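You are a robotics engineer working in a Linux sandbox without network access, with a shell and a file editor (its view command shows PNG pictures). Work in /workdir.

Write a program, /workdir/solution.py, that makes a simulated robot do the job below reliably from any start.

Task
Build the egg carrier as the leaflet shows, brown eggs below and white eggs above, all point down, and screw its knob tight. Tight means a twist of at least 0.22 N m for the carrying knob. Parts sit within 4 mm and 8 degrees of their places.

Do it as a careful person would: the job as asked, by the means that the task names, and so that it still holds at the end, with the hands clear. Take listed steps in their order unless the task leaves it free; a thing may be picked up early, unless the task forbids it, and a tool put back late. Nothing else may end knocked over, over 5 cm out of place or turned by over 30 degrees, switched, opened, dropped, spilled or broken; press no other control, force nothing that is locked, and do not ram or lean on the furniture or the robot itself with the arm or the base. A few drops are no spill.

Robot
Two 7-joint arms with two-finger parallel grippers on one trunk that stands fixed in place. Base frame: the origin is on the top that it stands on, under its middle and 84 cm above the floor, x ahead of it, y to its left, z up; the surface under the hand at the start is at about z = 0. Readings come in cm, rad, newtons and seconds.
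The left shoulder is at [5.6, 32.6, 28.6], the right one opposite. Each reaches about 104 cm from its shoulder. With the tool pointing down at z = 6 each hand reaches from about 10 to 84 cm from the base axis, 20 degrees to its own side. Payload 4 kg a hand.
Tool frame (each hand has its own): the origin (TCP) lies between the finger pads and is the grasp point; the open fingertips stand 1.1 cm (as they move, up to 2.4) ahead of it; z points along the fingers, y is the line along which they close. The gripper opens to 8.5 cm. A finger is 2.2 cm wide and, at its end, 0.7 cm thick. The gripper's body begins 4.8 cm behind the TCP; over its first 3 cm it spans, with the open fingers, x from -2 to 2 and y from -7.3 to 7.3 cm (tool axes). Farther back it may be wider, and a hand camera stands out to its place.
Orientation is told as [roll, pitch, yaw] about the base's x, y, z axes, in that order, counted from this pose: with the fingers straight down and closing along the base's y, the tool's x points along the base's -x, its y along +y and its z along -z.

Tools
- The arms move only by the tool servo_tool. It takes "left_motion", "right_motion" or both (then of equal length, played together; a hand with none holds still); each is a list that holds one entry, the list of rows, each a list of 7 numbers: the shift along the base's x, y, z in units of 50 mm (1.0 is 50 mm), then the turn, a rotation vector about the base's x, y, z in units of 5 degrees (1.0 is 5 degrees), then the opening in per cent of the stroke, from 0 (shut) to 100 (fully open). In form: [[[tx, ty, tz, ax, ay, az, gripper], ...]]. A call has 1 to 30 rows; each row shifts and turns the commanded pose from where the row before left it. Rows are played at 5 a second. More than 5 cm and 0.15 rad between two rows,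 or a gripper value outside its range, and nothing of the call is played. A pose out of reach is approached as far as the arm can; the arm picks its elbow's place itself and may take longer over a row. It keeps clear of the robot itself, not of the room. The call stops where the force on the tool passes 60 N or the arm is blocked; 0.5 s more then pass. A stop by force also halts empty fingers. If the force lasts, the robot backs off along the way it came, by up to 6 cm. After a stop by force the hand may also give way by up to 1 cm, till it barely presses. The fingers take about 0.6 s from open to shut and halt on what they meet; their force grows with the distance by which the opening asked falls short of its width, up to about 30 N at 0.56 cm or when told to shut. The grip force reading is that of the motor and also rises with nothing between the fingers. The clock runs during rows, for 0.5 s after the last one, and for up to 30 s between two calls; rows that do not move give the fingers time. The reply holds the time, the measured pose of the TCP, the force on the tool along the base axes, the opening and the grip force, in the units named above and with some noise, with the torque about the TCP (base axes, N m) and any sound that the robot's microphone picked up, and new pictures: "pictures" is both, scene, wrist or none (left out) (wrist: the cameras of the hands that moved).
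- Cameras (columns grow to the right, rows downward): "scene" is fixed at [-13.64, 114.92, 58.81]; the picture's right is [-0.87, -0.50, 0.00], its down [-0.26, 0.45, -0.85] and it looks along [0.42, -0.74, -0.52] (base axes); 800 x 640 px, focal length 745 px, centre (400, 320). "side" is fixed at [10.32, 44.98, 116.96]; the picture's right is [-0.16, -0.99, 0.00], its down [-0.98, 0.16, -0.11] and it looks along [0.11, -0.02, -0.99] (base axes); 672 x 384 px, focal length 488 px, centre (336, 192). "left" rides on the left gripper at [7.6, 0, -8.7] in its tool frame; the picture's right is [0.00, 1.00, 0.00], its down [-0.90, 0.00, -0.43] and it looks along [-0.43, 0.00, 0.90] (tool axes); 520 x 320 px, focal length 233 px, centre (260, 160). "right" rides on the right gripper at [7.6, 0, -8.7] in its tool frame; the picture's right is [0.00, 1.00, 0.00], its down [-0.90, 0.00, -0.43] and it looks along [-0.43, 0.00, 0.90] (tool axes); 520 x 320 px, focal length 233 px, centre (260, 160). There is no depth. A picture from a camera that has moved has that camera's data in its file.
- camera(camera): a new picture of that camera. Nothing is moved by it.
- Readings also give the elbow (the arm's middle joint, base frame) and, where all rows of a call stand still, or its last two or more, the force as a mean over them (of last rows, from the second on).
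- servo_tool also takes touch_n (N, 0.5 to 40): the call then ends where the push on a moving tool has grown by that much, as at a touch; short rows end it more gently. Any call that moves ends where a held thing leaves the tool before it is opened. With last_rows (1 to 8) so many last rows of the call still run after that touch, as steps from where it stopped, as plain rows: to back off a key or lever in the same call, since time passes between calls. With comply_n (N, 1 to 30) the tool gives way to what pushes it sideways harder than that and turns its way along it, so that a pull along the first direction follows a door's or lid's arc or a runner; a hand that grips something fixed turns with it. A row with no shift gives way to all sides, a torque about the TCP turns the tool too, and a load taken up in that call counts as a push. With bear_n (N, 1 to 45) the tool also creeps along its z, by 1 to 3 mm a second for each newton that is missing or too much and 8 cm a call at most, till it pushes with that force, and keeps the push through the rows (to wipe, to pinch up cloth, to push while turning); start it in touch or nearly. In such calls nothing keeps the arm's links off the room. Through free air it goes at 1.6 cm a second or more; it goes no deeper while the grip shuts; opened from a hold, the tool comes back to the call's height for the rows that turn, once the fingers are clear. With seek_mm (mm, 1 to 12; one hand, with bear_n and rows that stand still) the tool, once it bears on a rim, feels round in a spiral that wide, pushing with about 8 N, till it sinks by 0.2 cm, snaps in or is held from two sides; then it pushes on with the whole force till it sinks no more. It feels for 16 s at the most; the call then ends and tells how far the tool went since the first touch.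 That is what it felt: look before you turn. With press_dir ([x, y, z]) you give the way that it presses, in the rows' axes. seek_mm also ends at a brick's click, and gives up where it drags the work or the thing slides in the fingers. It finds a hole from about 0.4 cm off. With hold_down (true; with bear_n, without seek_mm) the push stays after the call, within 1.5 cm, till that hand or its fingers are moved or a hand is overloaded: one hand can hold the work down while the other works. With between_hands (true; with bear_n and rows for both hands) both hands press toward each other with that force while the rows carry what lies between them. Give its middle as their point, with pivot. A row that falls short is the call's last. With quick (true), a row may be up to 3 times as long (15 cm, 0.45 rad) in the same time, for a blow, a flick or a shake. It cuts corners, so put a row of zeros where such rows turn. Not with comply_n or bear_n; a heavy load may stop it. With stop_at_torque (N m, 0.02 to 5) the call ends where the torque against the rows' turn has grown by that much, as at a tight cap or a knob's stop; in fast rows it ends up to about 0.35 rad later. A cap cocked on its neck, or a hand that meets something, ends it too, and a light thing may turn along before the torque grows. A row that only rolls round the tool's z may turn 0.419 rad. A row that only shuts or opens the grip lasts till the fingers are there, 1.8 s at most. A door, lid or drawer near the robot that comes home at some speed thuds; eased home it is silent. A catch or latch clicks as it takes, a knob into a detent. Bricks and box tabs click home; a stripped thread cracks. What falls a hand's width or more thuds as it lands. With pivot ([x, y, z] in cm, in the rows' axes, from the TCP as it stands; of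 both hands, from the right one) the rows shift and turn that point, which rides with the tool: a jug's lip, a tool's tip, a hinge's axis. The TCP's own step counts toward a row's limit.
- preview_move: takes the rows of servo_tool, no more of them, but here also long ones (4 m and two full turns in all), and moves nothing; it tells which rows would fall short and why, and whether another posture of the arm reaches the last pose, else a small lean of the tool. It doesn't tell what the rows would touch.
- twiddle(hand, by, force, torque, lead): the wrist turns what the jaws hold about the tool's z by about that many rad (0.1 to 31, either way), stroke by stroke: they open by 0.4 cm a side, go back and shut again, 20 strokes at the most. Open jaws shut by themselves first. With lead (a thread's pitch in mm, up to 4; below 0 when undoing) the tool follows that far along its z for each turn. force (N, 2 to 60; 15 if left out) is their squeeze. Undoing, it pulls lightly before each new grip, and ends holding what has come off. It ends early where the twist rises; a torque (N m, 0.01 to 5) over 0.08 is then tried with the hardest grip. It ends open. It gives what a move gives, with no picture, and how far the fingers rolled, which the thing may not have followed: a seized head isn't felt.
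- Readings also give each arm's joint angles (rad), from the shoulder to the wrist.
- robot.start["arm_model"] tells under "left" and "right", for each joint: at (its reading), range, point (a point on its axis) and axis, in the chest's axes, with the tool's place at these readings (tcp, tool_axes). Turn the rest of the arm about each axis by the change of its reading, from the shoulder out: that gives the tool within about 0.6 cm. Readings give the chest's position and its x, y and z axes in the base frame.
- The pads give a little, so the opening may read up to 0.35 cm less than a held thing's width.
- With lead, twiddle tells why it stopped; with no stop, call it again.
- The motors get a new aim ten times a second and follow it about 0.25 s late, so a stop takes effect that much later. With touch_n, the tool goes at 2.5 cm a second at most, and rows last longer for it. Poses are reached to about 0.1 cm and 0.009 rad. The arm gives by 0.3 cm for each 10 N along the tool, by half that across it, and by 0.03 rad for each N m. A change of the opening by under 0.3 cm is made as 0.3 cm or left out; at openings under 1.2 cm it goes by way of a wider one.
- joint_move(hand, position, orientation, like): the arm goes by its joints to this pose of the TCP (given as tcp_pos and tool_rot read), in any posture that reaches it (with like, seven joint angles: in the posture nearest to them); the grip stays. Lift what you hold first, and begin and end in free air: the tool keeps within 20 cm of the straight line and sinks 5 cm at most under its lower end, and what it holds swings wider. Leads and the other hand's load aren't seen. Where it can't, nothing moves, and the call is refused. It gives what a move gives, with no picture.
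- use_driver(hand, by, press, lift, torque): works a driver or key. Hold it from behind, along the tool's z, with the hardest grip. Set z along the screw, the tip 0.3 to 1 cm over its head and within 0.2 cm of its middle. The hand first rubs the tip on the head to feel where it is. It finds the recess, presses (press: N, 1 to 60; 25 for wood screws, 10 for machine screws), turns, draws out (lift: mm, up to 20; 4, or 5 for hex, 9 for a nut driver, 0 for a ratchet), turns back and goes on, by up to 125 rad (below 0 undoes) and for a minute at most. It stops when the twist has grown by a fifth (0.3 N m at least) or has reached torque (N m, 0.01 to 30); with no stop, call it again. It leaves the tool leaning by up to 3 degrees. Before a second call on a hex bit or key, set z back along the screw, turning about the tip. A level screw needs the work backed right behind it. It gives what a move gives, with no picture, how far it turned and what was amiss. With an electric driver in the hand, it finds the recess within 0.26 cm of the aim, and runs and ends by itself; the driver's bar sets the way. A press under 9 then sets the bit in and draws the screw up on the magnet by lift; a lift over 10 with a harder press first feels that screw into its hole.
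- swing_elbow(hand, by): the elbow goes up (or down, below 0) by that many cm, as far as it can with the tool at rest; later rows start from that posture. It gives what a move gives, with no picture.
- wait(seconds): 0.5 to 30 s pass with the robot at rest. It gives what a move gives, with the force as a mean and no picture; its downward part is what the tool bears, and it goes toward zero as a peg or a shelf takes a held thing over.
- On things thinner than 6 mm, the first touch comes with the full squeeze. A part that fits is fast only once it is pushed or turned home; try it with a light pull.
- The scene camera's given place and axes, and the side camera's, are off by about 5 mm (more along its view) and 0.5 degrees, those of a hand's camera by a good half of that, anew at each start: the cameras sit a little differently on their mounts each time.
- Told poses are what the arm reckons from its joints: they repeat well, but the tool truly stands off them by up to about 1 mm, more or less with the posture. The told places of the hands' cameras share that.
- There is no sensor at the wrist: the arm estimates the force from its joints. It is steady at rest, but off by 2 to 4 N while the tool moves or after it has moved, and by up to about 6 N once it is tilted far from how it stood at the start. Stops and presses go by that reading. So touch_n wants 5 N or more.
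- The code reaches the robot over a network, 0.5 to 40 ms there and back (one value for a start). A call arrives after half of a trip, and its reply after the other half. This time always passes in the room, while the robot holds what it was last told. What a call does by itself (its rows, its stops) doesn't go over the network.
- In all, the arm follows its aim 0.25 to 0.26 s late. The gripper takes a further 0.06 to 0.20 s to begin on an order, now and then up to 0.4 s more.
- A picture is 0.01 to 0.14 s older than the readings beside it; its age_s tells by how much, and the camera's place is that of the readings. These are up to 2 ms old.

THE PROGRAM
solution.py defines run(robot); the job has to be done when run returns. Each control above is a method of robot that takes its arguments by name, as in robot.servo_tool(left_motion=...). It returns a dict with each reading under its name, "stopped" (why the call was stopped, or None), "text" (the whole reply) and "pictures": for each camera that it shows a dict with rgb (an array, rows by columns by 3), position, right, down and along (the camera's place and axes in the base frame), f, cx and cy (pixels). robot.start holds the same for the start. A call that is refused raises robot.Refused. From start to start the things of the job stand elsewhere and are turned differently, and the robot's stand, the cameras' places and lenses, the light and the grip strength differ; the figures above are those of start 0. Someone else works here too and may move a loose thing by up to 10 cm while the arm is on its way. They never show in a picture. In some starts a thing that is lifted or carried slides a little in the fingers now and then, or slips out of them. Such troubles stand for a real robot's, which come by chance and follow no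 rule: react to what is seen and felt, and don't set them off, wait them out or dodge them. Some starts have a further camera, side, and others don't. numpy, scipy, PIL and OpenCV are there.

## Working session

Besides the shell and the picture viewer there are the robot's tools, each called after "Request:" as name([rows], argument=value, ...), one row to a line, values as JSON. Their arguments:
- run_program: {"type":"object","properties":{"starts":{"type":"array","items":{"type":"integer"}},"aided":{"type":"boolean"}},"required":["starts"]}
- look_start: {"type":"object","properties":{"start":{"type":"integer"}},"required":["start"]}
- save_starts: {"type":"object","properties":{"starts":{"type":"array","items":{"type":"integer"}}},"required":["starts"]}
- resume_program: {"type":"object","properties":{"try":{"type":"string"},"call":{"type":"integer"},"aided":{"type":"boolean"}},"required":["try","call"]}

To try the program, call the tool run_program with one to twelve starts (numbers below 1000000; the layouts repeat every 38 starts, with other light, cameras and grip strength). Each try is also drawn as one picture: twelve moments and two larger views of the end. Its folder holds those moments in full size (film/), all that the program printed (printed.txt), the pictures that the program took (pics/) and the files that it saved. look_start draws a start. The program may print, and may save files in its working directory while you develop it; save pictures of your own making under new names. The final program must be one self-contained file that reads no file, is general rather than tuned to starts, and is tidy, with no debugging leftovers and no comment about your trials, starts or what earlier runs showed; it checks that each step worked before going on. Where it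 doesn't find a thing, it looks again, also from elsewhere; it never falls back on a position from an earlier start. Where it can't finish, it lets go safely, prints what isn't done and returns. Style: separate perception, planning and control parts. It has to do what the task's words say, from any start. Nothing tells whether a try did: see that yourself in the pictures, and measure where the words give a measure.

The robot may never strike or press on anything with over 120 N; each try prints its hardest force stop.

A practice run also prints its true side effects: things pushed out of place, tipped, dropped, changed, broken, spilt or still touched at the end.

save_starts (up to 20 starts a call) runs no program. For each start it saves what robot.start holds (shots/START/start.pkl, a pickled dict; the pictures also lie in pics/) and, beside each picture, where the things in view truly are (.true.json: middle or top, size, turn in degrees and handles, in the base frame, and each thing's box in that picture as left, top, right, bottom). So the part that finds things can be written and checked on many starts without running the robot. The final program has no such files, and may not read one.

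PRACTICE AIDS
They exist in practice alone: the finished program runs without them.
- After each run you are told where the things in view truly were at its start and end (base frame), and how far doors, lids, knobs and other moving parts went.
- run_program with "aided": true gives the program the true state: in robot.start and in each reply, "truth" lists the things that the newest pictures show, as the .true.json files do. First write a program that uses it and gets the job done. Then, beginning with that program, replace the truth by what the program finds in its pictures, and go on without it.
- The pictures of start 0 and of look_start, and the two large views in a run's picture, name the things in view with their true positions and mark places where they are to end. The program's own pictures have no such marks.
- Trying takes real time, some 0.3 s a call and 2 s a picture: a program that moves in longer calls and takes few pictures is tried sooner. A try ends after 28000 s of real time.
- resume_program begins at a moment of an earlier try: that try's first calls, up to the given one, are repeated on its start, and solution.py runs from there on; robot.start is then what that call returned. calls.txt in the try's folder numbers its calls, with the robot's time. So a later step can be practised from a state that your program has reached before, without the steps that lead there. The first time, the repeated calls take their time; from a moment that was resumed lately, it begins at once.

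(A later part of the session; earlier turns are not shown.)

```bash
cd /workdir && cat src/c_robot.py src/d1_outline.py
```

```text
# =============================================================================
# Models: the robot
# =============================================================================

FULL_OPENING = 8.53
CAMERA_AT = np.array([7.6, 0.0, -8.7])
CAMERA_AXES = np.stack([Y, unit([-0.90, 0.0, -0.43]), unit([-0.43, 0.0, 0.90])], 1)     # right, down, along


def finger_advance(opening):
    """How much farther ahead the fingers stand at this opening than when fully open."""
    return np.sqrt(5.75 ** 2 - (3.7 - (FULL_OPENING - opening) / 2) ** 2) - 4.4


def finger_tip(opening):
    return 1.1 + finger_advance(opening)


def finger_pads(opening):
    """Points on the two finger ends, in the tool frame."""
    tip, inner = finger_tip(opening), opening / 2
    return np.array([(x, side * y, tip - back, 0.0) for side in (-1, 1) for y in (inner, inner + 0.75)
                     for x in (-1.1, 0.0, 1.1) for back in (0.0, 0.9, 1.9, 3.0)])


def hand_balls(opening):
    """Balls (x, y, z, radius) that cover the hand behind its finger ends, in the tool frame."""
    advance, half = finger_advance(opening), opening / 2
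    knuckle = np.array([half + 2.45, advance - 4.0])
    crank = np.array([6.2 - 0.21 * (FULL_OPENING - opening) / 2, -8.7 + 0.55 * (FULL_OPENING - opening) / 2])
    joint, pivot = np.array([half + 0.8, advance - 3.3]), np.array([1.3, -7.7])
    links = [(np.array([half + 0.7, advance - 1.6]), 0.6, 0.6), (joint, 1.3, 0.7)]
    links += [(joint + (pivot - joint) * t, 1.35, 0.65) for t in (0.25, 0.5, 0.75, 1.0)]
    links += [((joint + knuckle) / 2, 0.6, 0.8)]
    links += [(knuckle + (crank - knuckle) * t, 0.6, 0.85) for t in (0.0, 0.33, 0.67, 1.0)]
    balls = [(x * wide, side * y, z, r) for (y, z), wide, r in links for side in (-1, 1) for x in (-1, 1)]
    balls += [(0, y, -8.2, 1.9) for y in (-2.3, 0, 2.3)] + [(0, y, -6.5, 1.75) for y in (-1.0, 1.0)]
    balls += [(x, y, -11.0, 1.2) for x, y, _ in circle(2.7, n=10)]
    balls += [(0, 0, z, 4.0) for z in (-14.0, -16.5, -19.0, -22.0)] + [(0, 0, -26.0, 5.0)]
    balls += [(-4.95, y, z, 0.75) for y in (-0.8, 0.0, 0.8) for z in (-8.95, -10.5, -12.1)]      # plug
    balls += [(-3.8, 0, -9.3, 1.1), (5.2, 0, -11.3, 1.0), (8.2, 0, -9.9, 2.1)]                   # camera
    balls += [(5.6, y, -15.0, 1.9) for y in (-3.2, -1.1, 1.1, 3.2)]
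    return np.array(balls, float)


def hand_body(opening):
    return np.vstack([finger_pads(opening), hand_balls(opening)])


def hand_in_sight(opening):
    """Small balls that fill what a hand's camera sees of the hand."""
    tip, links = finger_tip(opening), hand_balls(opening)[:44]
    fingers = [(x, side * (opening / 2 + out), tip - back, 0.42) for side in (-1, 1)
               for x in np.linspace(-0.75, 0.75, 5) for back in np.arange(0.35, 3.8, 0.35)
               for out in (0.4, 0.5 + 0.25 * back)]
    return np.vstack([fingers, links, links[-16:] * (1, 1.1, 1, 1) + (0.4, 0, -0.6, 0)])


HAND_ROUGH = np.array([(0, 0, -1.0, 3.5), (0, 4.0, -5.5, 3.2), (0, -4.0, -5.5, 3.2), (0, 0, -11.0, 4.0),
                       (7.0, 0, -10.5, 3.0), (0, 0, -17.0, 4.5)])


def carried(balls, p, R):
    """Balls given in the tool frame, for the tool poses p, R: centres (n, m, 3)."""
    return p[:, None] + balls[:, :3] @ np.swapaxes(R, 1, 2)


class Chain:
    """Kinematics of one arm, for many postures at once."""

    LINK_BALLS = [(1, 3, 0.3, 5.8), (1, 3, 0.5, 5.6), (1, 3, 0.7, 5.8), (1, 3, 0.86, 6.0), (1, 3, 1.0, 6.8),
                  (3, 5, 0.22, 6.0), (3, 5, 0.42, 5.0), (3, 5, 0.62, 4.8), (3, 5, 0.82, 5.2), (3, 5, 1.0, 5.7)]

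    def __init__(self, model, chest):
        R, shift, points, axes = np.eye(3), np.zeros(3), [], []
        for point, axis, at in zip(np.array(model["point"]), model["axis"], model["at"]):
            points.append(R @ point + shift)
            axes.append(R @ axis)
            back = turn(-at * unit(axis))
            shift, R = shift + R @ (point - back @ point), R @ back
        points.append(R @ model["tcp"] + shift)
        self.base = points[0] + chest
        self.links = np.diff(points, axis=0)
        self.signs = np.sign(np.sum(axes, axis=1))
        self.low, self.high = np.array(model["range"]).T
        rise = self.links[:, 2]
        self.shoulder = self.base + rise[0] * UP
        self.upper, self.fore, self.hand = rise[1:3].sum(), rise[3:5].sum(), rise[5:7].sum()

    def frames(self, q):
        """Tool position, tool orientation, and a point and the direction of each joint's axis."""
        q = np.atleast_2d(q) * self.signs
        cos, sin = np.cos(q)[..., None], np.sin(q)[..., None]
        x, y, z, p = (np.tile(v, (len(q), 1)) for v in (X, Y, UP, self.base))
        points, axes = [], []
        for i, link in enumerate(self.links):
            c, s = cos[:, i], sin[:, i]
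            points.append(p)
            axes.append((y if i % 2 else z) * self.signs[i])
            if i % 2:
                z, x = c * z + s * x, c * x - s * z
            else:
                x, y = c * x + s * y, c * y - s * x
            p = p + x * link[0] + y * link[1] + z * link[2]
        return p, np.stack([-x, -y, z], 2), np.stack(points, 1), np.stack(axes, 1)

    def link_balls(self, points):
        centres = [points[:, a] + (points[:, b] - points[:, a]) * t for a, b, t, _ in self.LINK_BALLS]
        return np.stack(centres, 1), np.array([ball[3] for ball in self.LINK_BALLS])

    def track(self, q, p, R, steps=2):
        """Least joint motion from q to the poses p, R, as the servo does it; also the miss."""
        for step in range(steps + 1):
            now, axes_now, points, axes = self.frames(q)
            error = np.hstack([(p - now) / 100, 0.5 * np.cross(axes_now, R, axis=1).sum(2)])
            if step == steps:
                return q, length(error * [100, 100, 100, 30, 30, 30])
            J = np.concatenate([np.cross(axes, now[:, None] - points) / 100, axes], 2)
            gram = np.swapaxes(J, 1, 2) @ J + 1e-5 * np.eye(6)
            q = q + np.clip((J @ np.linalg.solve(gram, error[..., None]))[..., 0], -0.4, 0.4)

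    def slack(self, q):
        """How far the nearest joint is from its end, in rad."""
        return np.minimum(q - self.low, self.high - q).min(-1)

    def postures(self, p, R, swivels=(-70, -45, -20, 0, 20, 45, 70), slack=0.04):
        """All postures with the elbow at these swivel angles (0 is up) that reach the poses.
        Returns the index of the pose and the joint angles of each."""
        reach = p - self.hand * R[:, :, 2] - self.shoulder
        span = length(reach)
        index = np.repeat(np.flatnonzero((span > 23) & (span < self.upper + self.fore - 1.0)), len(swivels))
        swivel = np.radians(np.resize(swivels, len(index)))[:, None]
        span, along = span[index, None], unit(reach[index])
        aside = unit(np.cross(along, UP))
        out = np.cos(swivel) * np.cross(aside, along) + np.sin(swivel) * aside
        cos = (self.upper ** 2 + span ** 2 - self.fore ** 2) / (2 * self.upper * span)
        upper = cos * along + np.sqrt(1 - cos ** 2) * out
        fore = unit(span * along - self.upper * upper)
        hinge = unit(np.cross(upper, fore))
        first = np.stack([np.cross(hinge, upper), hinge, upper], 2)
        second = np.stack([np.cross(hinge, fore), hinge, fore], 1) @ (R[index] * [-1, -1, 1])
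        bend = np.radians(angle(upper, fore))[:, None]
        q = np.vstack([np.hstack([a, bend, b]) for a in self._euler(first) for b in self._euler(second)])
        q, index = (q * self.signs + np.pi) % (2 * np.pi) - np.pi, np.tile(index, 4)
        near = self.slack(q) > -0.05
        q, index = q[near], index[near]
        if len(q):
            q, miss = self.track(q, p[index], R[index], steps=3)
            good = (miss < 0.03) & (self.slack(q) > slack)
            q, index = q[good], index[good]
        return index, q

    @staticmethod
    def _euler(R):
        angles = np.stack([np.arctan2(R[:, 1, 2], R[:, 0, 2]), np.arccos(np.clip(R[:, 2, 2], -1, 1)),
                           np.arctan2(R[:, 2, 1], -R[:, 2, 0])], 1)
        return angles, angles * [1, -1, 1] + [np.pi, 0, np.pi]


CAMERA_MAST = [bar((-2, 0, 0), (-2, 0, 13), 6.0, 0.8), box((-13.5, -3.5, 10), (8.5, 6.5, 16), 0.8),
               bar((-1.5, 0, 13), (-22, 0, 100), 2.5, 1.5)]


def column(chain):
    """An arm's pedestal and shoulder."""
    x, y, z = chain.shoulder
    return [bar((x, y, 0), (x, y, z - 7), 4.8, 0.3), box((x - 6.5, y - 3, 0), (x, y + 3, 10), 0.3),
            Solid("egg", chain.shoulder - UP, (6.8, 6.8, 8.0), berth=0.3)]


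def arm_solids(chain, q):
    """An arm at rest, as an obstacle for the other one."""
    p, R, points, _ = (a[0] for a in chain.frames(q))
    overhang = 6 * unit(points[3] - points[1]), 5 * unit(points[5] - points[3])
    return column(chain) + [bar(points[1], points[3] + overhang[0], 6.5, 1.5),
                            bar(points[3], points[5] + overhang[1], 6.0, 1.5),
                            bar(points[5], p - 12 * R[:, 2], 5.0, 1.5),
                            Solid("box", p + R @ (3, 0, -7), (7.0, 7.3, 9.5), R, 1.5)]
# =============================================================================
# Perception: outlines in pictures
# =============================================================================

COLOURS = {     # ranges of hue (degrees), saturation and brightness
    "brown egg": ((8, 29), (0.27, 0.72), (0.08, 1.0)),
    "white egg": ((0, 360), (0.0, 0.33), (0.18, 1.0)),
    "short spacer": ((0, 360), (0.0, 0.3), (0.14, 1.0)),
    "long spacer": ((0, 360), (0.0, 0.3), (0.14, 1.0)),
    "plate": ((200, 240), (0.35, 1.0), (0.05, 1.0)),
    "lid": ((40, 68), (0.45, 1.0), (0.12, 1.0)),
    "knob": ((0, 360), (0.0, 0.45), (0.0, 0.42)),
    "stand": ((0, 360), (0.0, 0.5), (0.0, 1.0)),
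    "tray": ((28.5, 40), (0.55, 1.0), (0.12, 1.0)),
}


def turned_outline(eyes, profile, step, centre=(0.0, 0.0)):
    """The edges that a turned profile shows to each of the eyes (n, 3).  Yields points (n, m, 3),
    the outward normals of their planes of sight, and which of them show."""
    profile, origin = np.array(profile, float), np.array([*centre, 0.0])
    runs = np.diff(profile, axis=0)
    faces = unit(np.stack([runs[:, 1], -runs[:, 0]], 1))
    for k, (r, z) in enumerate(profile[1:-1]):
        out = circle(1.0, n=int(np.clip(2 * np.pi * r / step, 10, 22 / step)))
        points = origin + r * out + z * UP
        sight = eyes[:, None] - points
        before, after = (face[0] * out + face[1] * UP for face in faces[k:k + 2])
        first, second = (sight * before).sum(-1) > 0, (sight * after).sum(-1) > 0
        convex = runs[k, 0] * runs[k + 1, 1] > runs[k, 1] * runs[k + 1, 0]
        if r <= BORE and faces[k:k + 2, 0].min() < 0:
            shown = second if faces[k, 0] < 0 else first
        elif length(runs[k:k + 2]).min() > 0.45:
            shown = (first | second) & convex
        else:
            shown = (first != second) & convex
        normals = unit(np.cross(np.cross(UP, out), sight))
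        normals *= np.where((normals * (before + after)).sum(-1, keepdims=True) < 0, -1, 1)
        yield np.broadcast_to(points, sight.shape), normals, shown
    for (r, low), (wider, rise) in zip(profile, runs):
        if wider == 0 and rise > 1.0:
            toward = (eyes - origin) * (1, 1, 0)
            cos = np.minimum(r / np.maximum(length(toward), 1e-9), 1.0)[:, None]
            heights = np.linspace(low, low + rise, 3 + int(rise / step))[1:-1, None] * UP
            for side in (-1, 1):
                out = cos * unit(toward) + side * np.sqrt(1 - cos ** 2) * np.cross(UP, unit(toward))
                points = origin + r * out[:, None] + heights
                steep = length(toward) > r + 0.15 * np.abs(eyes[:, 2])
                yield points, np.broadcast_to(out[:, None], points.shape), np.tile(steep[:, None], len(heights))


def egg_outline(eyes, profile, step):
    r, z = np.array(profile).T
    rise = unit(np.stack([np.gradient(z), -np.gradient(r)], 1))[:, 1]
    toward = unit(eyes)[:, None]
    across = unit(np.cross(toward, (0.01, 0.02, 1.0)))
    cos, sin, _ = circle(1.0, n=round(16 / step)).T[..., None]
    ring, reach = cos * across + sin * np.cross(toward, across), 2.4
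    for _ in range(2):
        lean = np.minimum(reach / length(eyes)[:, None, None], 0.9)
        normals = np.sqrt(1 - lean ** 2) * ring + lean * toward
        points = unit(normals * (1, 1, 0)) * np.interp(normals[..., 2:], rise, r) + np.interp(normals[..., 2:], rise, z) * UP
        reach = (points * normals).sum(-1, keepdims=True)
    return points, normals, np.ones(points.shape[:2], bool)


def tray_outline(eyes, step):
    for out, along in ((X, Y), (-X, Y), (Y, X), (-Y, X)):
        half, facing = along @ TRAY_HALF, (eyes - out * TRAY_HALF) @ out > 0
        for edge, shown in ((out + UP, ~facing), (out - UP, facing)):
            points = edge * TRAY_HALF + np.arange(step - half, half, 1.5 * step)[:, None] * along
            normals = unit(np.cross(along, eyes[:, None] - points))
            normals *= np.where(normals @ edge < 0, -1, 1)[..., None]
            yield np.broadcast_to(points, normals.shape), normals, np.tile(shown[:, None], len(points))


def outline(kind, eyes, step):
    """Outline points of a kind of part in its own frame, for each eye: as turned_outline, joined."""
    shape, model = SHAPES[kind], Part(kind, np.zeros(3))

    def joined(pieces, solids=()):
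        points, normals, shown = (np.concatenate(column, 1) for column in zip(*pieces))
        for solid in solids:
            shown &= solid.chord(points, eyes[:, None]) < 0.3
        return points, normals, shown

    if model.is_egg:
        return egg_outline(eyes, shape.profile, step)
    if kind == "tray":
        return joined(tray_outline(eyes, step))
    body = joined(turned_outline(eyes, shape.profile, step), [] if model.is_spacer else model.solids())
    if not shape.hole_ring:
        return body
    r, (_, low, high) = shape.hole_radius, shape.drums[0]
    wall = (r + 1, high), (r, high), (r, low), (r + 1, low)
    rims = [rim for hole in model.holes() for rim in turned_outline(eyes, wall, 1.4 * step, hole[:2])]
    return joined([body, joined(rims, model.solids()[1:])])


def white_balanced(rgb):
    """The picture from 0 to 1, with the colour cast of its greyish areas taken out."""
    sample = rgb[::4, ::4].reshape(-1, 3)
    bright = sample.max(1)
    grey = sample[(sample.min(1) > 0.68 * bright) & (bright > 45) & (bright < 240)]
    cast = np.median(grey / grey.mean(1, keepdims=True), 0) if len(grey) > 100 else 1.0
    return np.clip(rgb / (255 * cast), 0, 1).astype(np.float32)


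@dataclass
class Trace:
    """Outline points in a picture: the points and the normals of their planes of sight in the base
    frame, their pixels, the outward directions in the picture, pixels per cm, and which show."""
    points: np.ndarray
    normals: np.ndarray
    pixels: np.ndarray
    across: np.ndarray
    scale: np.ndarray
    shown: np.ndarray

    def only(self, keep):
        return Trace(*(value[keep] for value in vars(self).values()))


class View:
    """A picture.  mount, which all pictures of a camera share, is the shift and turn by which the
    camera truly sits off its told place; cover are the solids of the robot that stood in sight."""

    def __init__(self, picture, mount, cover=(), opening=None):
        self.told_eye = np.array(picture["position"], float)
        self.told_axes = np.stack([picture[name] for name in ("right", "down", "along")], 1)
        self.f, self.centre = picture["f"], np.array([picture["cx"], picture["cy"]]) - 0.5
        self.mount, self.cover = mount, Obstacles(cover)
        rgb = cv2.GaussianBlur(np.asarray(picture["rgb"], np.float32), (0, 0), 0.7)
        self.tones, self.hsv = np.log(rgb + 30), cv2.cvtColor(white_balanced(rgb), cv2.COLOR_RGB2HSV)
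        self.depth = np.full(rgb.shape[:2], np.inf, np.float32)
        if opening is not None:
            self._mask_hand(opening)
        self.depth[:3] = self.depth[-3:] = self.depth[:, :3] = self.depth[:, -3:] = -np.inf
        self._colours, self._grains = {}, {}

    def _mask_hand(self, opening):
        self.depth[-22:] = 0.0
        balls = hand_in_sight(opening)
        local = (balls[:, :3] - CAMERA_AT) @ CAMERA_AXES - self.mount[:3]
        for (x, y, z), r in sorted(zip(local, balls[:, 3]), key=lambda ball: -ball[0][2]):
            u, v = self.centre + self.f * np.array([x, y]) / z
            cv2.circle(self.depth, (round(u), round(v)), round(self.f * r / z) + 3, float(z - r), -1)

    @property
    def eye(self):
        return self.told_eye + self.told_axes @ self.mount[:3]

    @property
    def axes(self):
        return self.told_axes @ turn(self.mount[3:])

    def project(self, points):
        """Pixels and depths of the points, and which of them are in the picture and clear of the hand."""
        local = (points - self.eye) @ self.axes
        depth = np.maximum(local[..., 2], 1e-3)
        pixels = self.centre + self.f * local[..., :2] / depth[..., None]
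        return pixels, depth, (depth > 2) & (depth < self.at(self.depth, pixels))

    def at(self, image, pixels):
        """The values of an image at the nearest pixels."""
        u, v = np.moveaxis(np.clip(pixels + 0.5, 0, np.array(image.shape[1::-1]) - 1).astype(int), -1, 0)
        return image[v, u]

    def sees(self, points, room):
        seen = self.project(points)[2]
        seen[seen] = ~(room.hide(points[seen], self.eye) | self.cover.hide(points[seen], self.eye))
        return seen

    def traces(self, kind, centres, R, step):
        """The outlines of a kind of part, turned by R, at each of the centres; near ones share theirs."""
        _, first, cell = np.unique(np.round(centres / 4) @ (1e6, 1e3, 1), return_index=True, return_inverse=True)
        points, normals, shown = outline(kind, (self.eye - centres[first]) @ R, step)
        order = np.argsort(~shown, 1, kind="stable")[:, :shown.sum(1).max()]
        points, normals, shown = (a[np.arange(len(first))[:, None], order] for a in (points @ R.T, normals @ R.T, shown))
        flat = (normals @ self.axes)[..., :2]
        points = centres[:, None] + points[cell]
        pixels, depth, clear = self.project(points)
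        scale = self.f / (depth * length(flat)[cell] + 1e-6)
        return Trace(points, normals[cell], pixels, unit(flat)[cell], scale, shown[cell] & clear)

    def trace(self, part, room, step=0.3):
        """The outline points of a part that nothing hides."""
        trace = self.traces(part.kind, part.p[None], part.R, step)
        trace = trace.only(trace.shown)
        return trace.only(self.sees(trace.points, room))

    def colour(self, kind):
        """Where the picture has the colour of this kind of part."""
        if kind not in self._colours:
            low, high = np.array(COLOURS[kind]).T
            self._colours[kind] = ((self.hsv >= low - 1e-4) & (self.hsv <= high + 1e-4)).all(-1)
        return self._colours[kind]

    def grain(self, blur):
        """The edges within about so many pixels: their doubled direction (two layers) and their clarity."""
        blur = round(2 * blur) / 2
        if blur not in self._grains:
            gx, gy = (cv2.Sobel(self.tones, -1, dx, 1 - dx, scale=0.125) for dx in (1, 0))
            tensor = np.dstack([(gx * gx - gy * gy).sum(-1), (2 * gx * gy).sum(-1), (gx * gx + gy * gy).sum(-1)])
            gain = np.exp(-2 * self.tones.mean(-1))
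            noise = 4 * np.percentile((tensor[..., 2] / gain)[::4, ::4], 35) * gain + 0.02 ** 2
            tensor, noise = (cv2.GaussianBlur(layer, (0, 0), blur) for layer in (tensor, noise))
            self._grains[blur] = (tensor / (tensor[..., 2] + noise)[..., None]).astype(np.float16)
        return self._grains[blur]

    def hints(self, kind, points, size):
        """At which of the points the picture has the kind's colour and edges that run in several
        directions, within the size."""
        pixels, depth, clear = self.project(points)
        blur = np.clip(round(0.6 * size * self.f / np.median(depth[clear] if clear.any() else depth)), 2, 16)
        coloured = cv2.GaussianBlur(self.colour(kind).astype(np.float32), (0, 0), 1.5 * blur)
        grain = self.at(self.grain(blur), pixels).astype(float)
        return (self.at(coloured, pixels) > 0.22) & (grain[:, 2] - length(grain[:, :2]) > 0.3)

    def agreement(self, kind, trace, blur=0.5):
        """For each outline point, from 0 to 1: does an edge of the right run and colour lie there?"""
        x, y = np.moveaxis(trace.across, -1, 0)
        edge = (self.at(self.grain(blur), trace.pixels)[..., :2] * np.stack([x * x - y * y, 2 * x * y], -1)).sum(-1)
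        inside = self.at(self.colour(kind), trace.pixels - (2.0 + blur) * trace.across)
        return np.clip(edge, 0, 1) * np.where(inside, 1.0, 0.25)

    def edges(self, kind, trace, reach):
        """How many pixels outward of each outline point the likeliest edge lies, and its weight."""
        offsets = np.arange(-2 * round(reach) - 3, 2 * round(reach) + 4) / 2
        pixels = (trace.pixels[:, None] + offsets[:, None] * trace.across[:, None]).astype(np.float32)
        tones = cv2.remap(self.tones, pixels[..., 0], pixels[..., 1], cv2.INTER_LINEAR, borderMode=cv2.BORDER_REPLICATE)
        slope = length(tones[:, 2:] - tones[:, :-2])
        before, peak, after, offsets = slope[:, :-2], slope[:, 1:-1], slope[:, 2:], offsets[2:-2]
        inside = self.at(self.colour(kind), pixels[:, 2:-2] - 2.5 * trace.across[:, None])
        weight = ((peak >= before) & (peak > after)) * peak ** 2 / (peak ** 2 + 0.06 ** 2) * np.where(inside, 1.0, 0.2)
        best = np.arange(len(peak)), np.argmax(weight * np.sqrt(peak) * np.exp(-(1.4 * offsets / reach) ** 2), 1)
        fraction = 0.25 * (before - after)[best] / np.minimum((before - 2 * peak + after)[best], -1e-6)
        return offsets[best[1]] + np.clip(fraction, -0.25, 0.25), weight[best]


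def adjust(parts, spreads, views, rooms, reaches, mounts=(), frame=np.eye(3)):
    """Moves the parts, and the given camera mounts, until the outlines lie on the pictures' edges.
    A part's spread tells how far it may be off: three shifts and three turns, along the frame's axes.
    Parts beyond the last spread ride on the first part.  Each round looks for edges within its
    reach (cm).  Returns the moved parts."""
    bodies = [k if k < len(spreads) else 0 for k in range(len(parts))]
    stiffness = np.concatenate([*spreads, *[MOUNT_SPREAD] * len(mounts)]) ** -2.0
    moved = np.zeros(len(stiffness))
    for reach in reaches:
        rows = [row for part, k, room in zip(parts, bodies, rooms) for view in views
                for row in _edge_rows(part, parts[k].p, k, view, room, reach, mounts, len(moved))]
        if not rows:
            break
        J, miss, weight, slack = (np.concatenate(column) for column in zip(*rows))
        for k in range(2 * len(spreads)):
            J[:, 3 * k:3 * k + 3] = J[:, 3 * k:3 * k + 3] @ frame
        step = np.zeros(len(moved))
        for tolerance in (0.8, 0.5, 0.35, 0.3):
            trust = weight / (1 + ((miss - J @ step) / (tolerance * slack)) ** 2) ** 2 / (0.4 * slack) ** 2
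            normal = J.T @ (J * trust[:, None]) + np.diag(stiffness)
            step = np.linalg.solve(normal, J.T @ (trust * miss) - stiffness * moved)
        moved += step
        changes = step.reshape(-1, 2, 3)
        parts = [part.turned(turn(frame @ changes[k, 1]), parts[k].p).shifted(frame @ changes[k, 0])
                 for part, k in zip(parts, bodies)]
        for mount, change in zip(mounts, changes[len(spreads):]):
            mount += change.ravel()
    return parts


def _edge_rows(part, pivot, index, view, room, reach, mounts, size):
    """What one view's edges say about one part: derivatives, misses, weights and reach, in pixels."""
    trace = view.trace(part, room)
    if len(trace.points) > 4:
        slack = np.clip(reach * np.median(trace.scale), 1.5, 16)
        miss, weight = view.edges(part.kind, trace, slack)
        pull, J = trace.normals * trace.scale[:, None], np.zeros((len(miss), size))
        J[:, 6 * index:6 * index + 6] = np.hstack([pull, np.cross(trace.points - pivot, pull)])
        for k, mount in enumerate(mounts):
            if mount is view.mount:
                first = size - 6 * (len(mounts) - k)
                J[:, first:first + 6] = -np.hstack([pull @ view.axes, np.cross(trace.points - view.eye, pull) @ view.axes])
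        yield J, miss, weight, np.full(len(miss), slack)


MOUNT_SPREAD = np.array([0.4, 0.4, 0.6, 0.008, 0.008, 0.008])


def tally(view, kind, trace, blur=0.5):
    """For six sides of an outline: the sum of its points' agreement, and their number."""
    side = np.argmax(trace.normals @ circle(1.0, n=6).T, -1)
    members = (side[..., None] == np.arange(6)) & trace.shown[..., None]
    return np.array([(view.agreement(kind, trace, blur)[..., None] * members).sum(-2), members.sum(-2)])


def all_round(tallies):
    """From 0 to 1: how well an outline is borne out on all of its sides.  Little of it in sight counts as poor."""
    return np.exp(np.log((tallies[0] + 0.4) / (tallies[1] + 1.5)).mean(-1))


def support(part, views, room):
    return all_round(sum(tally(view, part.kind, view.trace(part, room)) for view in views))
```

```bash
cd /workdir && cat src/d2_find.py src/e1_space.py
```

```text
# =============================================================================
# Perception: finding and measuring the parts
# =============================================================================

FREE_SPREAD = np.array([0.8, 0.8, 0.3, 0.3, 0.3, 0.3])
RESTING_SPREAD = np.array([0.6, 0.6, 0.02, 0.003, 0.003, 0.3])
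FAR_REACHES, NEAR_REACHES = (0.9, 0.6, 0.4, 0.25, 0.15), (0.3, 0.15, 0.1)
SEARCH_GROUPS = (      # the kinds, largest first; the pitch of the search; the support that leaves no doubt
    (("plate", "lid"), 0.7, 0.5),
    (("brown egg", "white egg"), 0.5, 0.45),
    (("knob", "long spacer", "short spacer"), 0.4, 0.55),
)


def patch(middle, reach, pitch):
    """A level square of points."""
    x, y = grid(*[np.arange(-reach, reach + 1e-6, pitch)] * 2)
    return middle + np.stack([x, y, 0 * x], 1)


def resting_turns(kind):
    """The orientations in which a kind of part may rest, as finely as the search needs them."""
    if kind in ("tray", "stand"):
        return [np.eye(3)]
    if SHAPES[kind].hole_ring:
        return list(spin(np.arange(0, 60, 12)))
    leans = {"knob": ((90, 10), (180, 1)), "long spacer": ((90, 16), (50, 12))}.get(kind, ((90, 12),))
    turns = [spin(360 * k / n) @ turn(np.radians(lean) * Y) for lean, n in leans for k in range(n)]
    return [np.eye(3)] + [R for R in turns if kind == "knob" or R[:, 2] @ (0.01, 1, 3) > 0]


def likely_places(kind, views, room, spots, tolerance):
    """Yields the parts, resting on the spots, whose outlines the views show best within the tolerance."""
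    shape = SHAPES[kind]
    size = max(shape.radius, 0.75 * shape.half_height) if shape.radius < 3 else 0.6 * shape.radius
    middles = spots + (2.2 if kind in ("tray", "stand") else min(1.5, shape.half_height)) * UP
    seen = np.array([view.sees(middles, room) for view in views])
    hinted = kind == "tray" or np.array([view.hints(kind, middles, size) for view in views])
    keep = (seen & hinted).sum(0) >= np.maximum(0.45 * seen.sum(0), 1)
    spots, seen, turns = spots[keep], seen[:, keep], np.array(resting_turns(kind))
    centres = np.array([spots + Part(kind, UP, R).drop() * UP for R in turns])
    tallies = np.zeros((2, len(turns), len(spots), 6))
    for view, rows in zip(views, seen):
        for k, R in enumerate(turns if rows.any() else ()):
            trace = view.traces(kind, centres[k, rows], R, 0.4 + 0.16 * shape.radius)
            tallies[:, k, rows] += tally(view, kind, trace, np.clip(tolerance * np.median(trace.scale), 1, 8))
    score = all_round(tallies)
    while score.size and score.max() > 0.28:
        k, best = np.unravel_index(np.argmax(score), score.shape)
        yield Part(kind, centres[k, best], turns[k])
        alike = (np.abs(turns[:, :, 2] @ turns[k, :, 2]) > 0.75) | (shape.radius > 2)
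        score[np.ix_(alike, length(spots - spots[best]) < 0.7 * shape.radius + 0.5)] = 0


def fit(part, spread, views, room, reaches):
    return adjust([part], [spread], views, [room], reaches)[0]


def misfit(part, views, room):
    """From 0 to 1: how far the edges in the pictures lie off the part's outline."""
    traces = [(view, trace) for view in views for trace in [view.trace(part, room)] if len(trace.points)]
    if not traces:
        return 1.0
    miss, weight = np.hstack([view.edges(part.kind, trace, 2.5) for view, trace in traces])
    return 1 - np.mean(weight / (1 + (miss / 0.8) ** 2))


def settled(part, world, leeway=10):
    """The part in the resting pose next to its own, and how far it may be off that; None if none is near."""
    axis = part.axis
    if part.is_egg:
        seats = world.holes() + EGG_SEAT * UP
        seat = seats[np.argmin(length(seats - part.p))]
        if length(seat - part.p) < 1.0:
            spread = np.array([0.15, 0.15, 0.05, 0.3, 0.3, 0.3])
            return (Part(part.kind, seat), spread * (1, 1, 1, 0.03, 0.03, 1)) if part.lean < 1.5 * leeway else (part, spread)
    if min(part.lean, 180 - part.lean) < leeway:
        axis = UP * np.sign(axis[2])
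    elif not part.is_egg:
        if abs(part.lean - 90) > leeway:
            return None
        axis = unit(axis * (1, 1, 0))
    rested = Part(part.kind, part.p.copy(), upright_to(axis) @ upright_to(part.axis).T @ part.R)
    levels = [world.floor(part.p, reach) + rested.drop() for reach in (-0.5, 0, part.shape.radius)]
    rested.p[2] = min(levels, key=lambda level: abs(level - part.p[2]))
    if abs(rested.p[2] - part.p[2]) > 0.06 * leeway:
        return None
    rolls = part.is_egg and abs(axis[2]) < 1
    return rested, np.array([0.6, 0.6, 0.08, 0.2, 0.2, 0.2]) if rolls else RESTING_SPREAD


def measure(part, views, room, world, reaches=FAR_REACHES):
    """The pose, near the given one, that fits the views best; a resting pose if it fits nearly as well as any."""
    free = fit(part, FREE_SPREAD, views, room, reaches)
    if part.is_egg and free.lean > 30:
        reversed_egg = Part(part.kind, free.p + 0.3 * free.axis, free.R @ upright_to(-UP))
        ends = free, fit(reversed_egg, FREE_SPREAD, views, room, NEAR_REACHES)
        free = part = min(ends, key=lambda egg: misfit(egg, views, room))
    rests = [fit(*rest, views, room, rounds) for start, rounds in ((part, reaches), (free, NEAR_REACHES))
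             for rest in [settled(start, world)] if rest]
    return min([free] + rests, key=lambda pose: misfit(pose, views, room) + 0.06 * (pose is free))


def overlap(a, b):
    """How deep two parts reach into each other."""
    balls = np.vstack([a.balls(), [*a.p, 0.5]])
    return -Obstacles(b.solids()).clearance(balls[None, :, :3], balls[:, 3])[0]


def detect(group, views, world, area=None, lenience=0.0):
    """Looks for the group's missing parts in the views, on the spots of the area (a middle and a
    radius), and adds them to the world.  Returns the finds that remain in doubt, the likeliest first."""
    kinds, pitch, sure = group
    room, spots, doubts = world.room(), world.spots(pitch, area), []
    spots = spots[room.clearance(spots[:, None] + 1.3 * UP, np.zeros(1)) > 0.5]

    def apart(part):
        return all(overlap(part, other) < 0.5 for other in world.parts() if other is not world.tray)

    for kind in kinds:
        places = spots.copy()
        if kind.endswith("egg"):
            places = np.vstack([spots[spots[:, 2] <= MAT_TOP], world.holes() + (EGG_SEAT - SHAPES[kind].half_height) * UP])
        elif SHAPES[kind].hole_ring:
            places[:, 2] = world.floor(spots, 3.0)
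        guesses = filter(apart, likely_places(kind, views, room, places, 0.6 * pitch))
        for _ in range(world.missing(kind) + 6):
            guess = world.missing(kind) and next(guesses, None)
            if guess:
                part = measure(guess, views, world.room(), world)
                score = support(part, views, world.room())
                if score > sure + 0.1 and apart(part):
                    world.loose.append(part)
                else:
                    doubts.append((score, part))
    remaining = []
    for score, part in sorted(doubts, key=lambda doubt: -doubt[0]):
        if world.missing(part.kind) and apart(part) and score > 0.3:
            (world.loose if support(part, views, world.room()) > sure - lenience else remaining).append(part)
    return [part for part in remaining if world.missing(part.kind) and apart(part)]


def best_place(kind, views, room, spots):
    """The tray or the stand on one of the spots, or None."""
    spread = RESTING_SPREAD * (3, 3, 1, 1, 1, 0.01)
    found = [fit(guess, spread, views, room, FAR_REACHES) for guess in islice(likely_places(kind, views, room, spots, 0.5), 3)]
    return max(found, key=lambda part: support(part, views, room), default=None)


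def find_tray(view):
    """The egg tray, which is the largest orange thing in a picture of the counter, or None."""
    orange = cv2.morphologyEx(view.colour("tray").astype(np.uint8), cv2.MORPH_OPEN, np.ones((5, 5), np.uint8))
    if orange.sum() < 500:
        return None
    ray = view.axes @ [*(np.median(np.argwhere(orange), 0)[::-1] - view.centre) / view.f, 1]
    middle = view.eye + ray * (MAT_TOP + TRAY_HALF[2] - view.eye[2]) / ray[2]
    return best_place("tray", [view], Obstacles([]), patch(middle - TRAY_HALF[2] * UP, 11, 0.7))


def calibrate(world, views, reaches):
    """Fits the cameras' mounts and all parts at once, with the parts that rest on something kept on it."""
    parts = [part for part in world.parts() if part not in world.built]
    fixed = RESTING_SPREAD * (1, 1, 1, 0.3, 0.3, 0.03)
    starts = [settled(part, world, 5) or (part, FREE_SPREAD) if part in world.loose else (part, fixed) for part in parts]
    mounts = list({id(view.mount): view.mount for view in views}.values())
    fitted = adjust(*zip(*starts), views, [world.room(part) for part in parts], reaches, mounts)
    for part, pose in zip(parts, fitted):
        part.take_pose(pose)
    world.kitchen = Kitchen(world.tray)
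# =============================================================================
# Planning: room to move
# =============================================================================

JOINT_COST = np.array([1.0, 1.0, 0.8, 0.8, 0.4, 0.5, 0.25])
JOINT_SWEEP = np.array([60.0, 70.0, 50.0, 55.0, 30.0, 32.0, 10.0])   # cm of motion per rad, at most


def joint_distance(a, b):
    return length((a - b) * JOINT_COST)


class Space:
    """The room that one arm has among a set of solids."""

    def __init__(self, chain, solids):
        self.chain = chain
        self.room = Obstacles(solids)
        self.own = Obstacles(column(chain))

    def hand_gap(self, p, R, balls, limit=3.0):
        """Clearance of the balls that ride with the tool, at each of the poses."""
        centres = carried(balls, p, R)
        return np.minimum(self.room.clearance(centres, balls[:, 3], limit),
                          self.own.clearance(centres, balls[:, 3], limit))

    def arm_gap(self, q):
        """Clearance of the links from the room, and of the arm from itself, in each posture."""
        p, R, points, _ = self.chain.frames(q)
        centres, radii = self.chain.link_balls(points)
        hand = carried(HAND_ROUGH, p, R)
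        upper = length(hand[:, :, None] - centres[:, None, :5]) - HAND_ROUGH[:, 3:] - radii[:5]
        return np.min([self.room.clearance(centres, radii), self.own.clearance(centres[:, 7:], radii[7:]),
                       upper.min((1, 2))], 0)

    def gap(self, q, balls):
        p, R, _, _ = self.chain.frames(q)
        return np.minimum(self.hand_gap(p, R, balls), self.arm_gap(q))

    def follow(self, q, poses):
        """Plays tool poses from the postures q as the servo would.  Returns the last postures
        and, for each, the least room for the links and the least slack of the joints."""
        gap, slack = self.arm_gap(q), self.chain.slack(q)
        for p, R in poses:
            q, miss = self.chain.track(q, p, R)
            gap = np.minimum(gap, self.arm_gap(q))
            slack = np.minimum(slack, np.where(miss < 0.05, self.chain.slack(q), -1.0))
        return q, gap, slack


class Router:
    """Finds a way between two postures that is made of a few straight joint motions."""

    def __init__(self, space, balls, start, goal, margin):
        self.space, self.balls, self.margin = space, balls, margin
        self.ends = np.array([start, goal])
        self.end_gaps = space.gap(self.ends, balls) - 0.15
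        self.rng = np.random.default_rng(0)

    def way(self, tries):
        """The postures to go through after the start, or None.  Grows a tree from each end."""
        start, goal = self.ends
        if self._advance(start, goal) is goal:
            return [goal]
        trees = [[(start,)], [(goal,)]]
        for n, aim in enumerate(self._aims(tries)):
            side = n % 2
            reached = self._grow(trees[side], aim, 1.2)
            met = reached and self._grow(trees[1 - side], reached[-1], np.inf)
            if met and met[-1] is reached[-1]:
                way = list(reached + met[-2::-1])
                return self._straighten(way[::-1] if side else way)[1:]
        return None

    def _free(self, q):
        eased = self.end_gaps + 0.12 * (np.abs(q[:, None] - self.ends) @ JOINT_SWEEP)
        return self.space.gap(q, self.balls) >= np.minimum(eased.min(1), self.margin)

    def _advance(self, a, b):
        """How far the arm gets from a toward b: b itself, a posture on the way, or None."""
        q = np.linspace(a, b, 3 + int(np.abs(b - a) @ JOINT_SWEEP / 3.5))
        for first in range(1, len(q), 24):
            free = self._free(q[first:first + 24])
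            if not free.all():
                last = int(0.8 * (first + np.argmin(free) - 1))
                return q[last] if last > 1 else None
        return b

    def _grow(self, tree, aim, stride):
        far = joint_distance(np.array([branch[-1] for branch in tree]), aim)
        branch = tree[np.argmin(far)]
        if far.min() > stride:
            aim = branch[-1] + (aim - branch[-1]) * stride / far.min()
        end = self._advance(branch[-1], aim)
        if end is not None:
            tree.append(branch + (end,))
            return tree[-1]
        return None

    def _aims(self, n):
        """Postures to grow toward: the ends with the hand drawn back, then ones round the direct way."""
        chain, rng, (start, goal) = self.space.chain, self.rng, self.ends
        q = np.tile(self.ends, (n // 2, 1))
        p, R, _, _ = chain.frames(q)
        back = rng.uniform(3, 18, (n, 1)) * UP - rng.uniform(0, 8, (n, 1)) * R[:, :, 2] - rng.uniform(0, 9, (n, 1)) * X
        drawn = chain.track(q, p + back + rng.normal(0, 2, (n, 3)), R, steps=4)[0]
        between = start + (goal - start) * rng.uniform(-0.1, 1.1, (n, 1))
        between += rng.normal(0, 1, (n, 7)) * np.minimum(0.25 + 0.006 * np.arange(n), 1.3)[:, None]
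        aims = np.where((rng.random(n) < 0.1 + 0.9 ** np.arange(n))[:, None], drawn, between)
        return np.clip(aims, chain.low + 0.1, chain.high - 0.1)

    def _straighten(self, way):
        def passable(*stops):
            return all(self._advance(a, b) is b for a, b in zip(stops, stops[1:]))

        for share in (0.6, 0.5, 0.3, 0.0):
            i = 0
            while i < len(way) - 2:
                far = next((j for j in range(len(way) - 1, i + 1, -1) if passable(way[i], way[j])), i + 1)
                way, i = way[:i + 1] + way[far:], i + 1
            for i in range(1, len(way) - 1 if share else 0):
                before, after = way[i - 1], way[i + 1]
                split = joint_distance(before, way[i]) / (joint_distance(before, way[i]) + joint_distance(way[i], after))
                pull = share * (before + split * (after - before) - way[i])
                for joints in (np.ones(7), np.arange(7) == 6, np.arange(7) >= 4, np.arange(7) % 2 == 0):
                    if passable(before, way[i] + pull * joints, after):
                        way[i] = way[i] + pull * joints
                        break
        return way


def route(space, balls, start, goal):
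    """A way with a wide berth if there is one, else with a narrow one."""
    for margin, tries in ((2.2, 120), (1.0, 400)):
        way = Router(space, balls, start, goal, margin).way(tries)
        if way is not None:
            return way
    return None


def awkwardness(chain, q):
    """A cost for postures near a joint's end or with the upper arm or forearm wound far round."""
    wound = np.maximum(np.abs(q[:, 2]) - 1.5, 0) + np.maximum(np.abs(q[:, 4]) - 1.7, 0)
    return 1.5 * wound + 6 * np.maximum(0.3 - chain.slack(q), 0)


def best_posture(space, now, p, R, costs, balls):
    """The cheapest free posture that reaches one of the poses, counting the way there; or None."""
    free = np.flatnonzero(space.hand_gap(p, R, balls) > 2.0)
    index, q = space.chain.postures(p[free], R[free], slack=0.12)
    if not len(q):
        return None
    gap = space.arm_gap(q)
    cost = costs[free][index] + joint_distance(q, now) + awkwardness(space.chain, q) + (3 - gap)
    return q[np.argmin(np.where(gap > 1.5, cost, np.inf))] if gap.max() > 1.5 else None


def plan_look(space, now, balls, room, targets, distance, earlier):
    """A posture in which the hand camera shows the targets, from other sides than the earlier views."""
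    heading, tilt, far = grid(np.arange(0, 360, 30), (-45, -30, -15, 0, 15, 30, 45), (0.85, 1.0, 1.25))
    R = tool_axes(heading, tilt)
    eyes = targets.mean(0) - distance * far[:, None] * (R @ CAMERA_AXES @ unit([0, -0.15, 1]))
    sight = targets - eyes[:, None]
    x, y, z = np.moveaxis(sight @ R @ CAMERA_AXES, -1, 0)
    worth = np.where((np.abs(x) < z) & (y > -0.58 * z) & (y < np.where(np.abs(x) < 0.2 * z, 0.45, 0.1) * z), 1.0, 0.0)
    worth *= np.minimum(1.25 * distance / length(sight), 1) * np.minimum(-unit(sight)[..., 2] / 0.6, 1)
    novelty = np.full(worth.shape, 1.3)
    for view in earlier:
        apart = angle(sight, targets - view.eye) / 50 + angle(R @ Y, view.axes[:, 0])[:, None] / 450
        novelty = np.where(view.sees(targets, room), np.minimum(novelty, np.minimum(apart, 1)), novelty)
    for eye, row in zip(eyes, worth):
        row[row > 0] *= ~room.hide(targets[row > 0], eye)
    gain = (worth * novelty).mean(1)
    useful = gain > 0.05
    return best_posture(space, now, (eyes - R @ CAMERA_AT)[useful], R[useful], -9 * gain[useful], balls)
```

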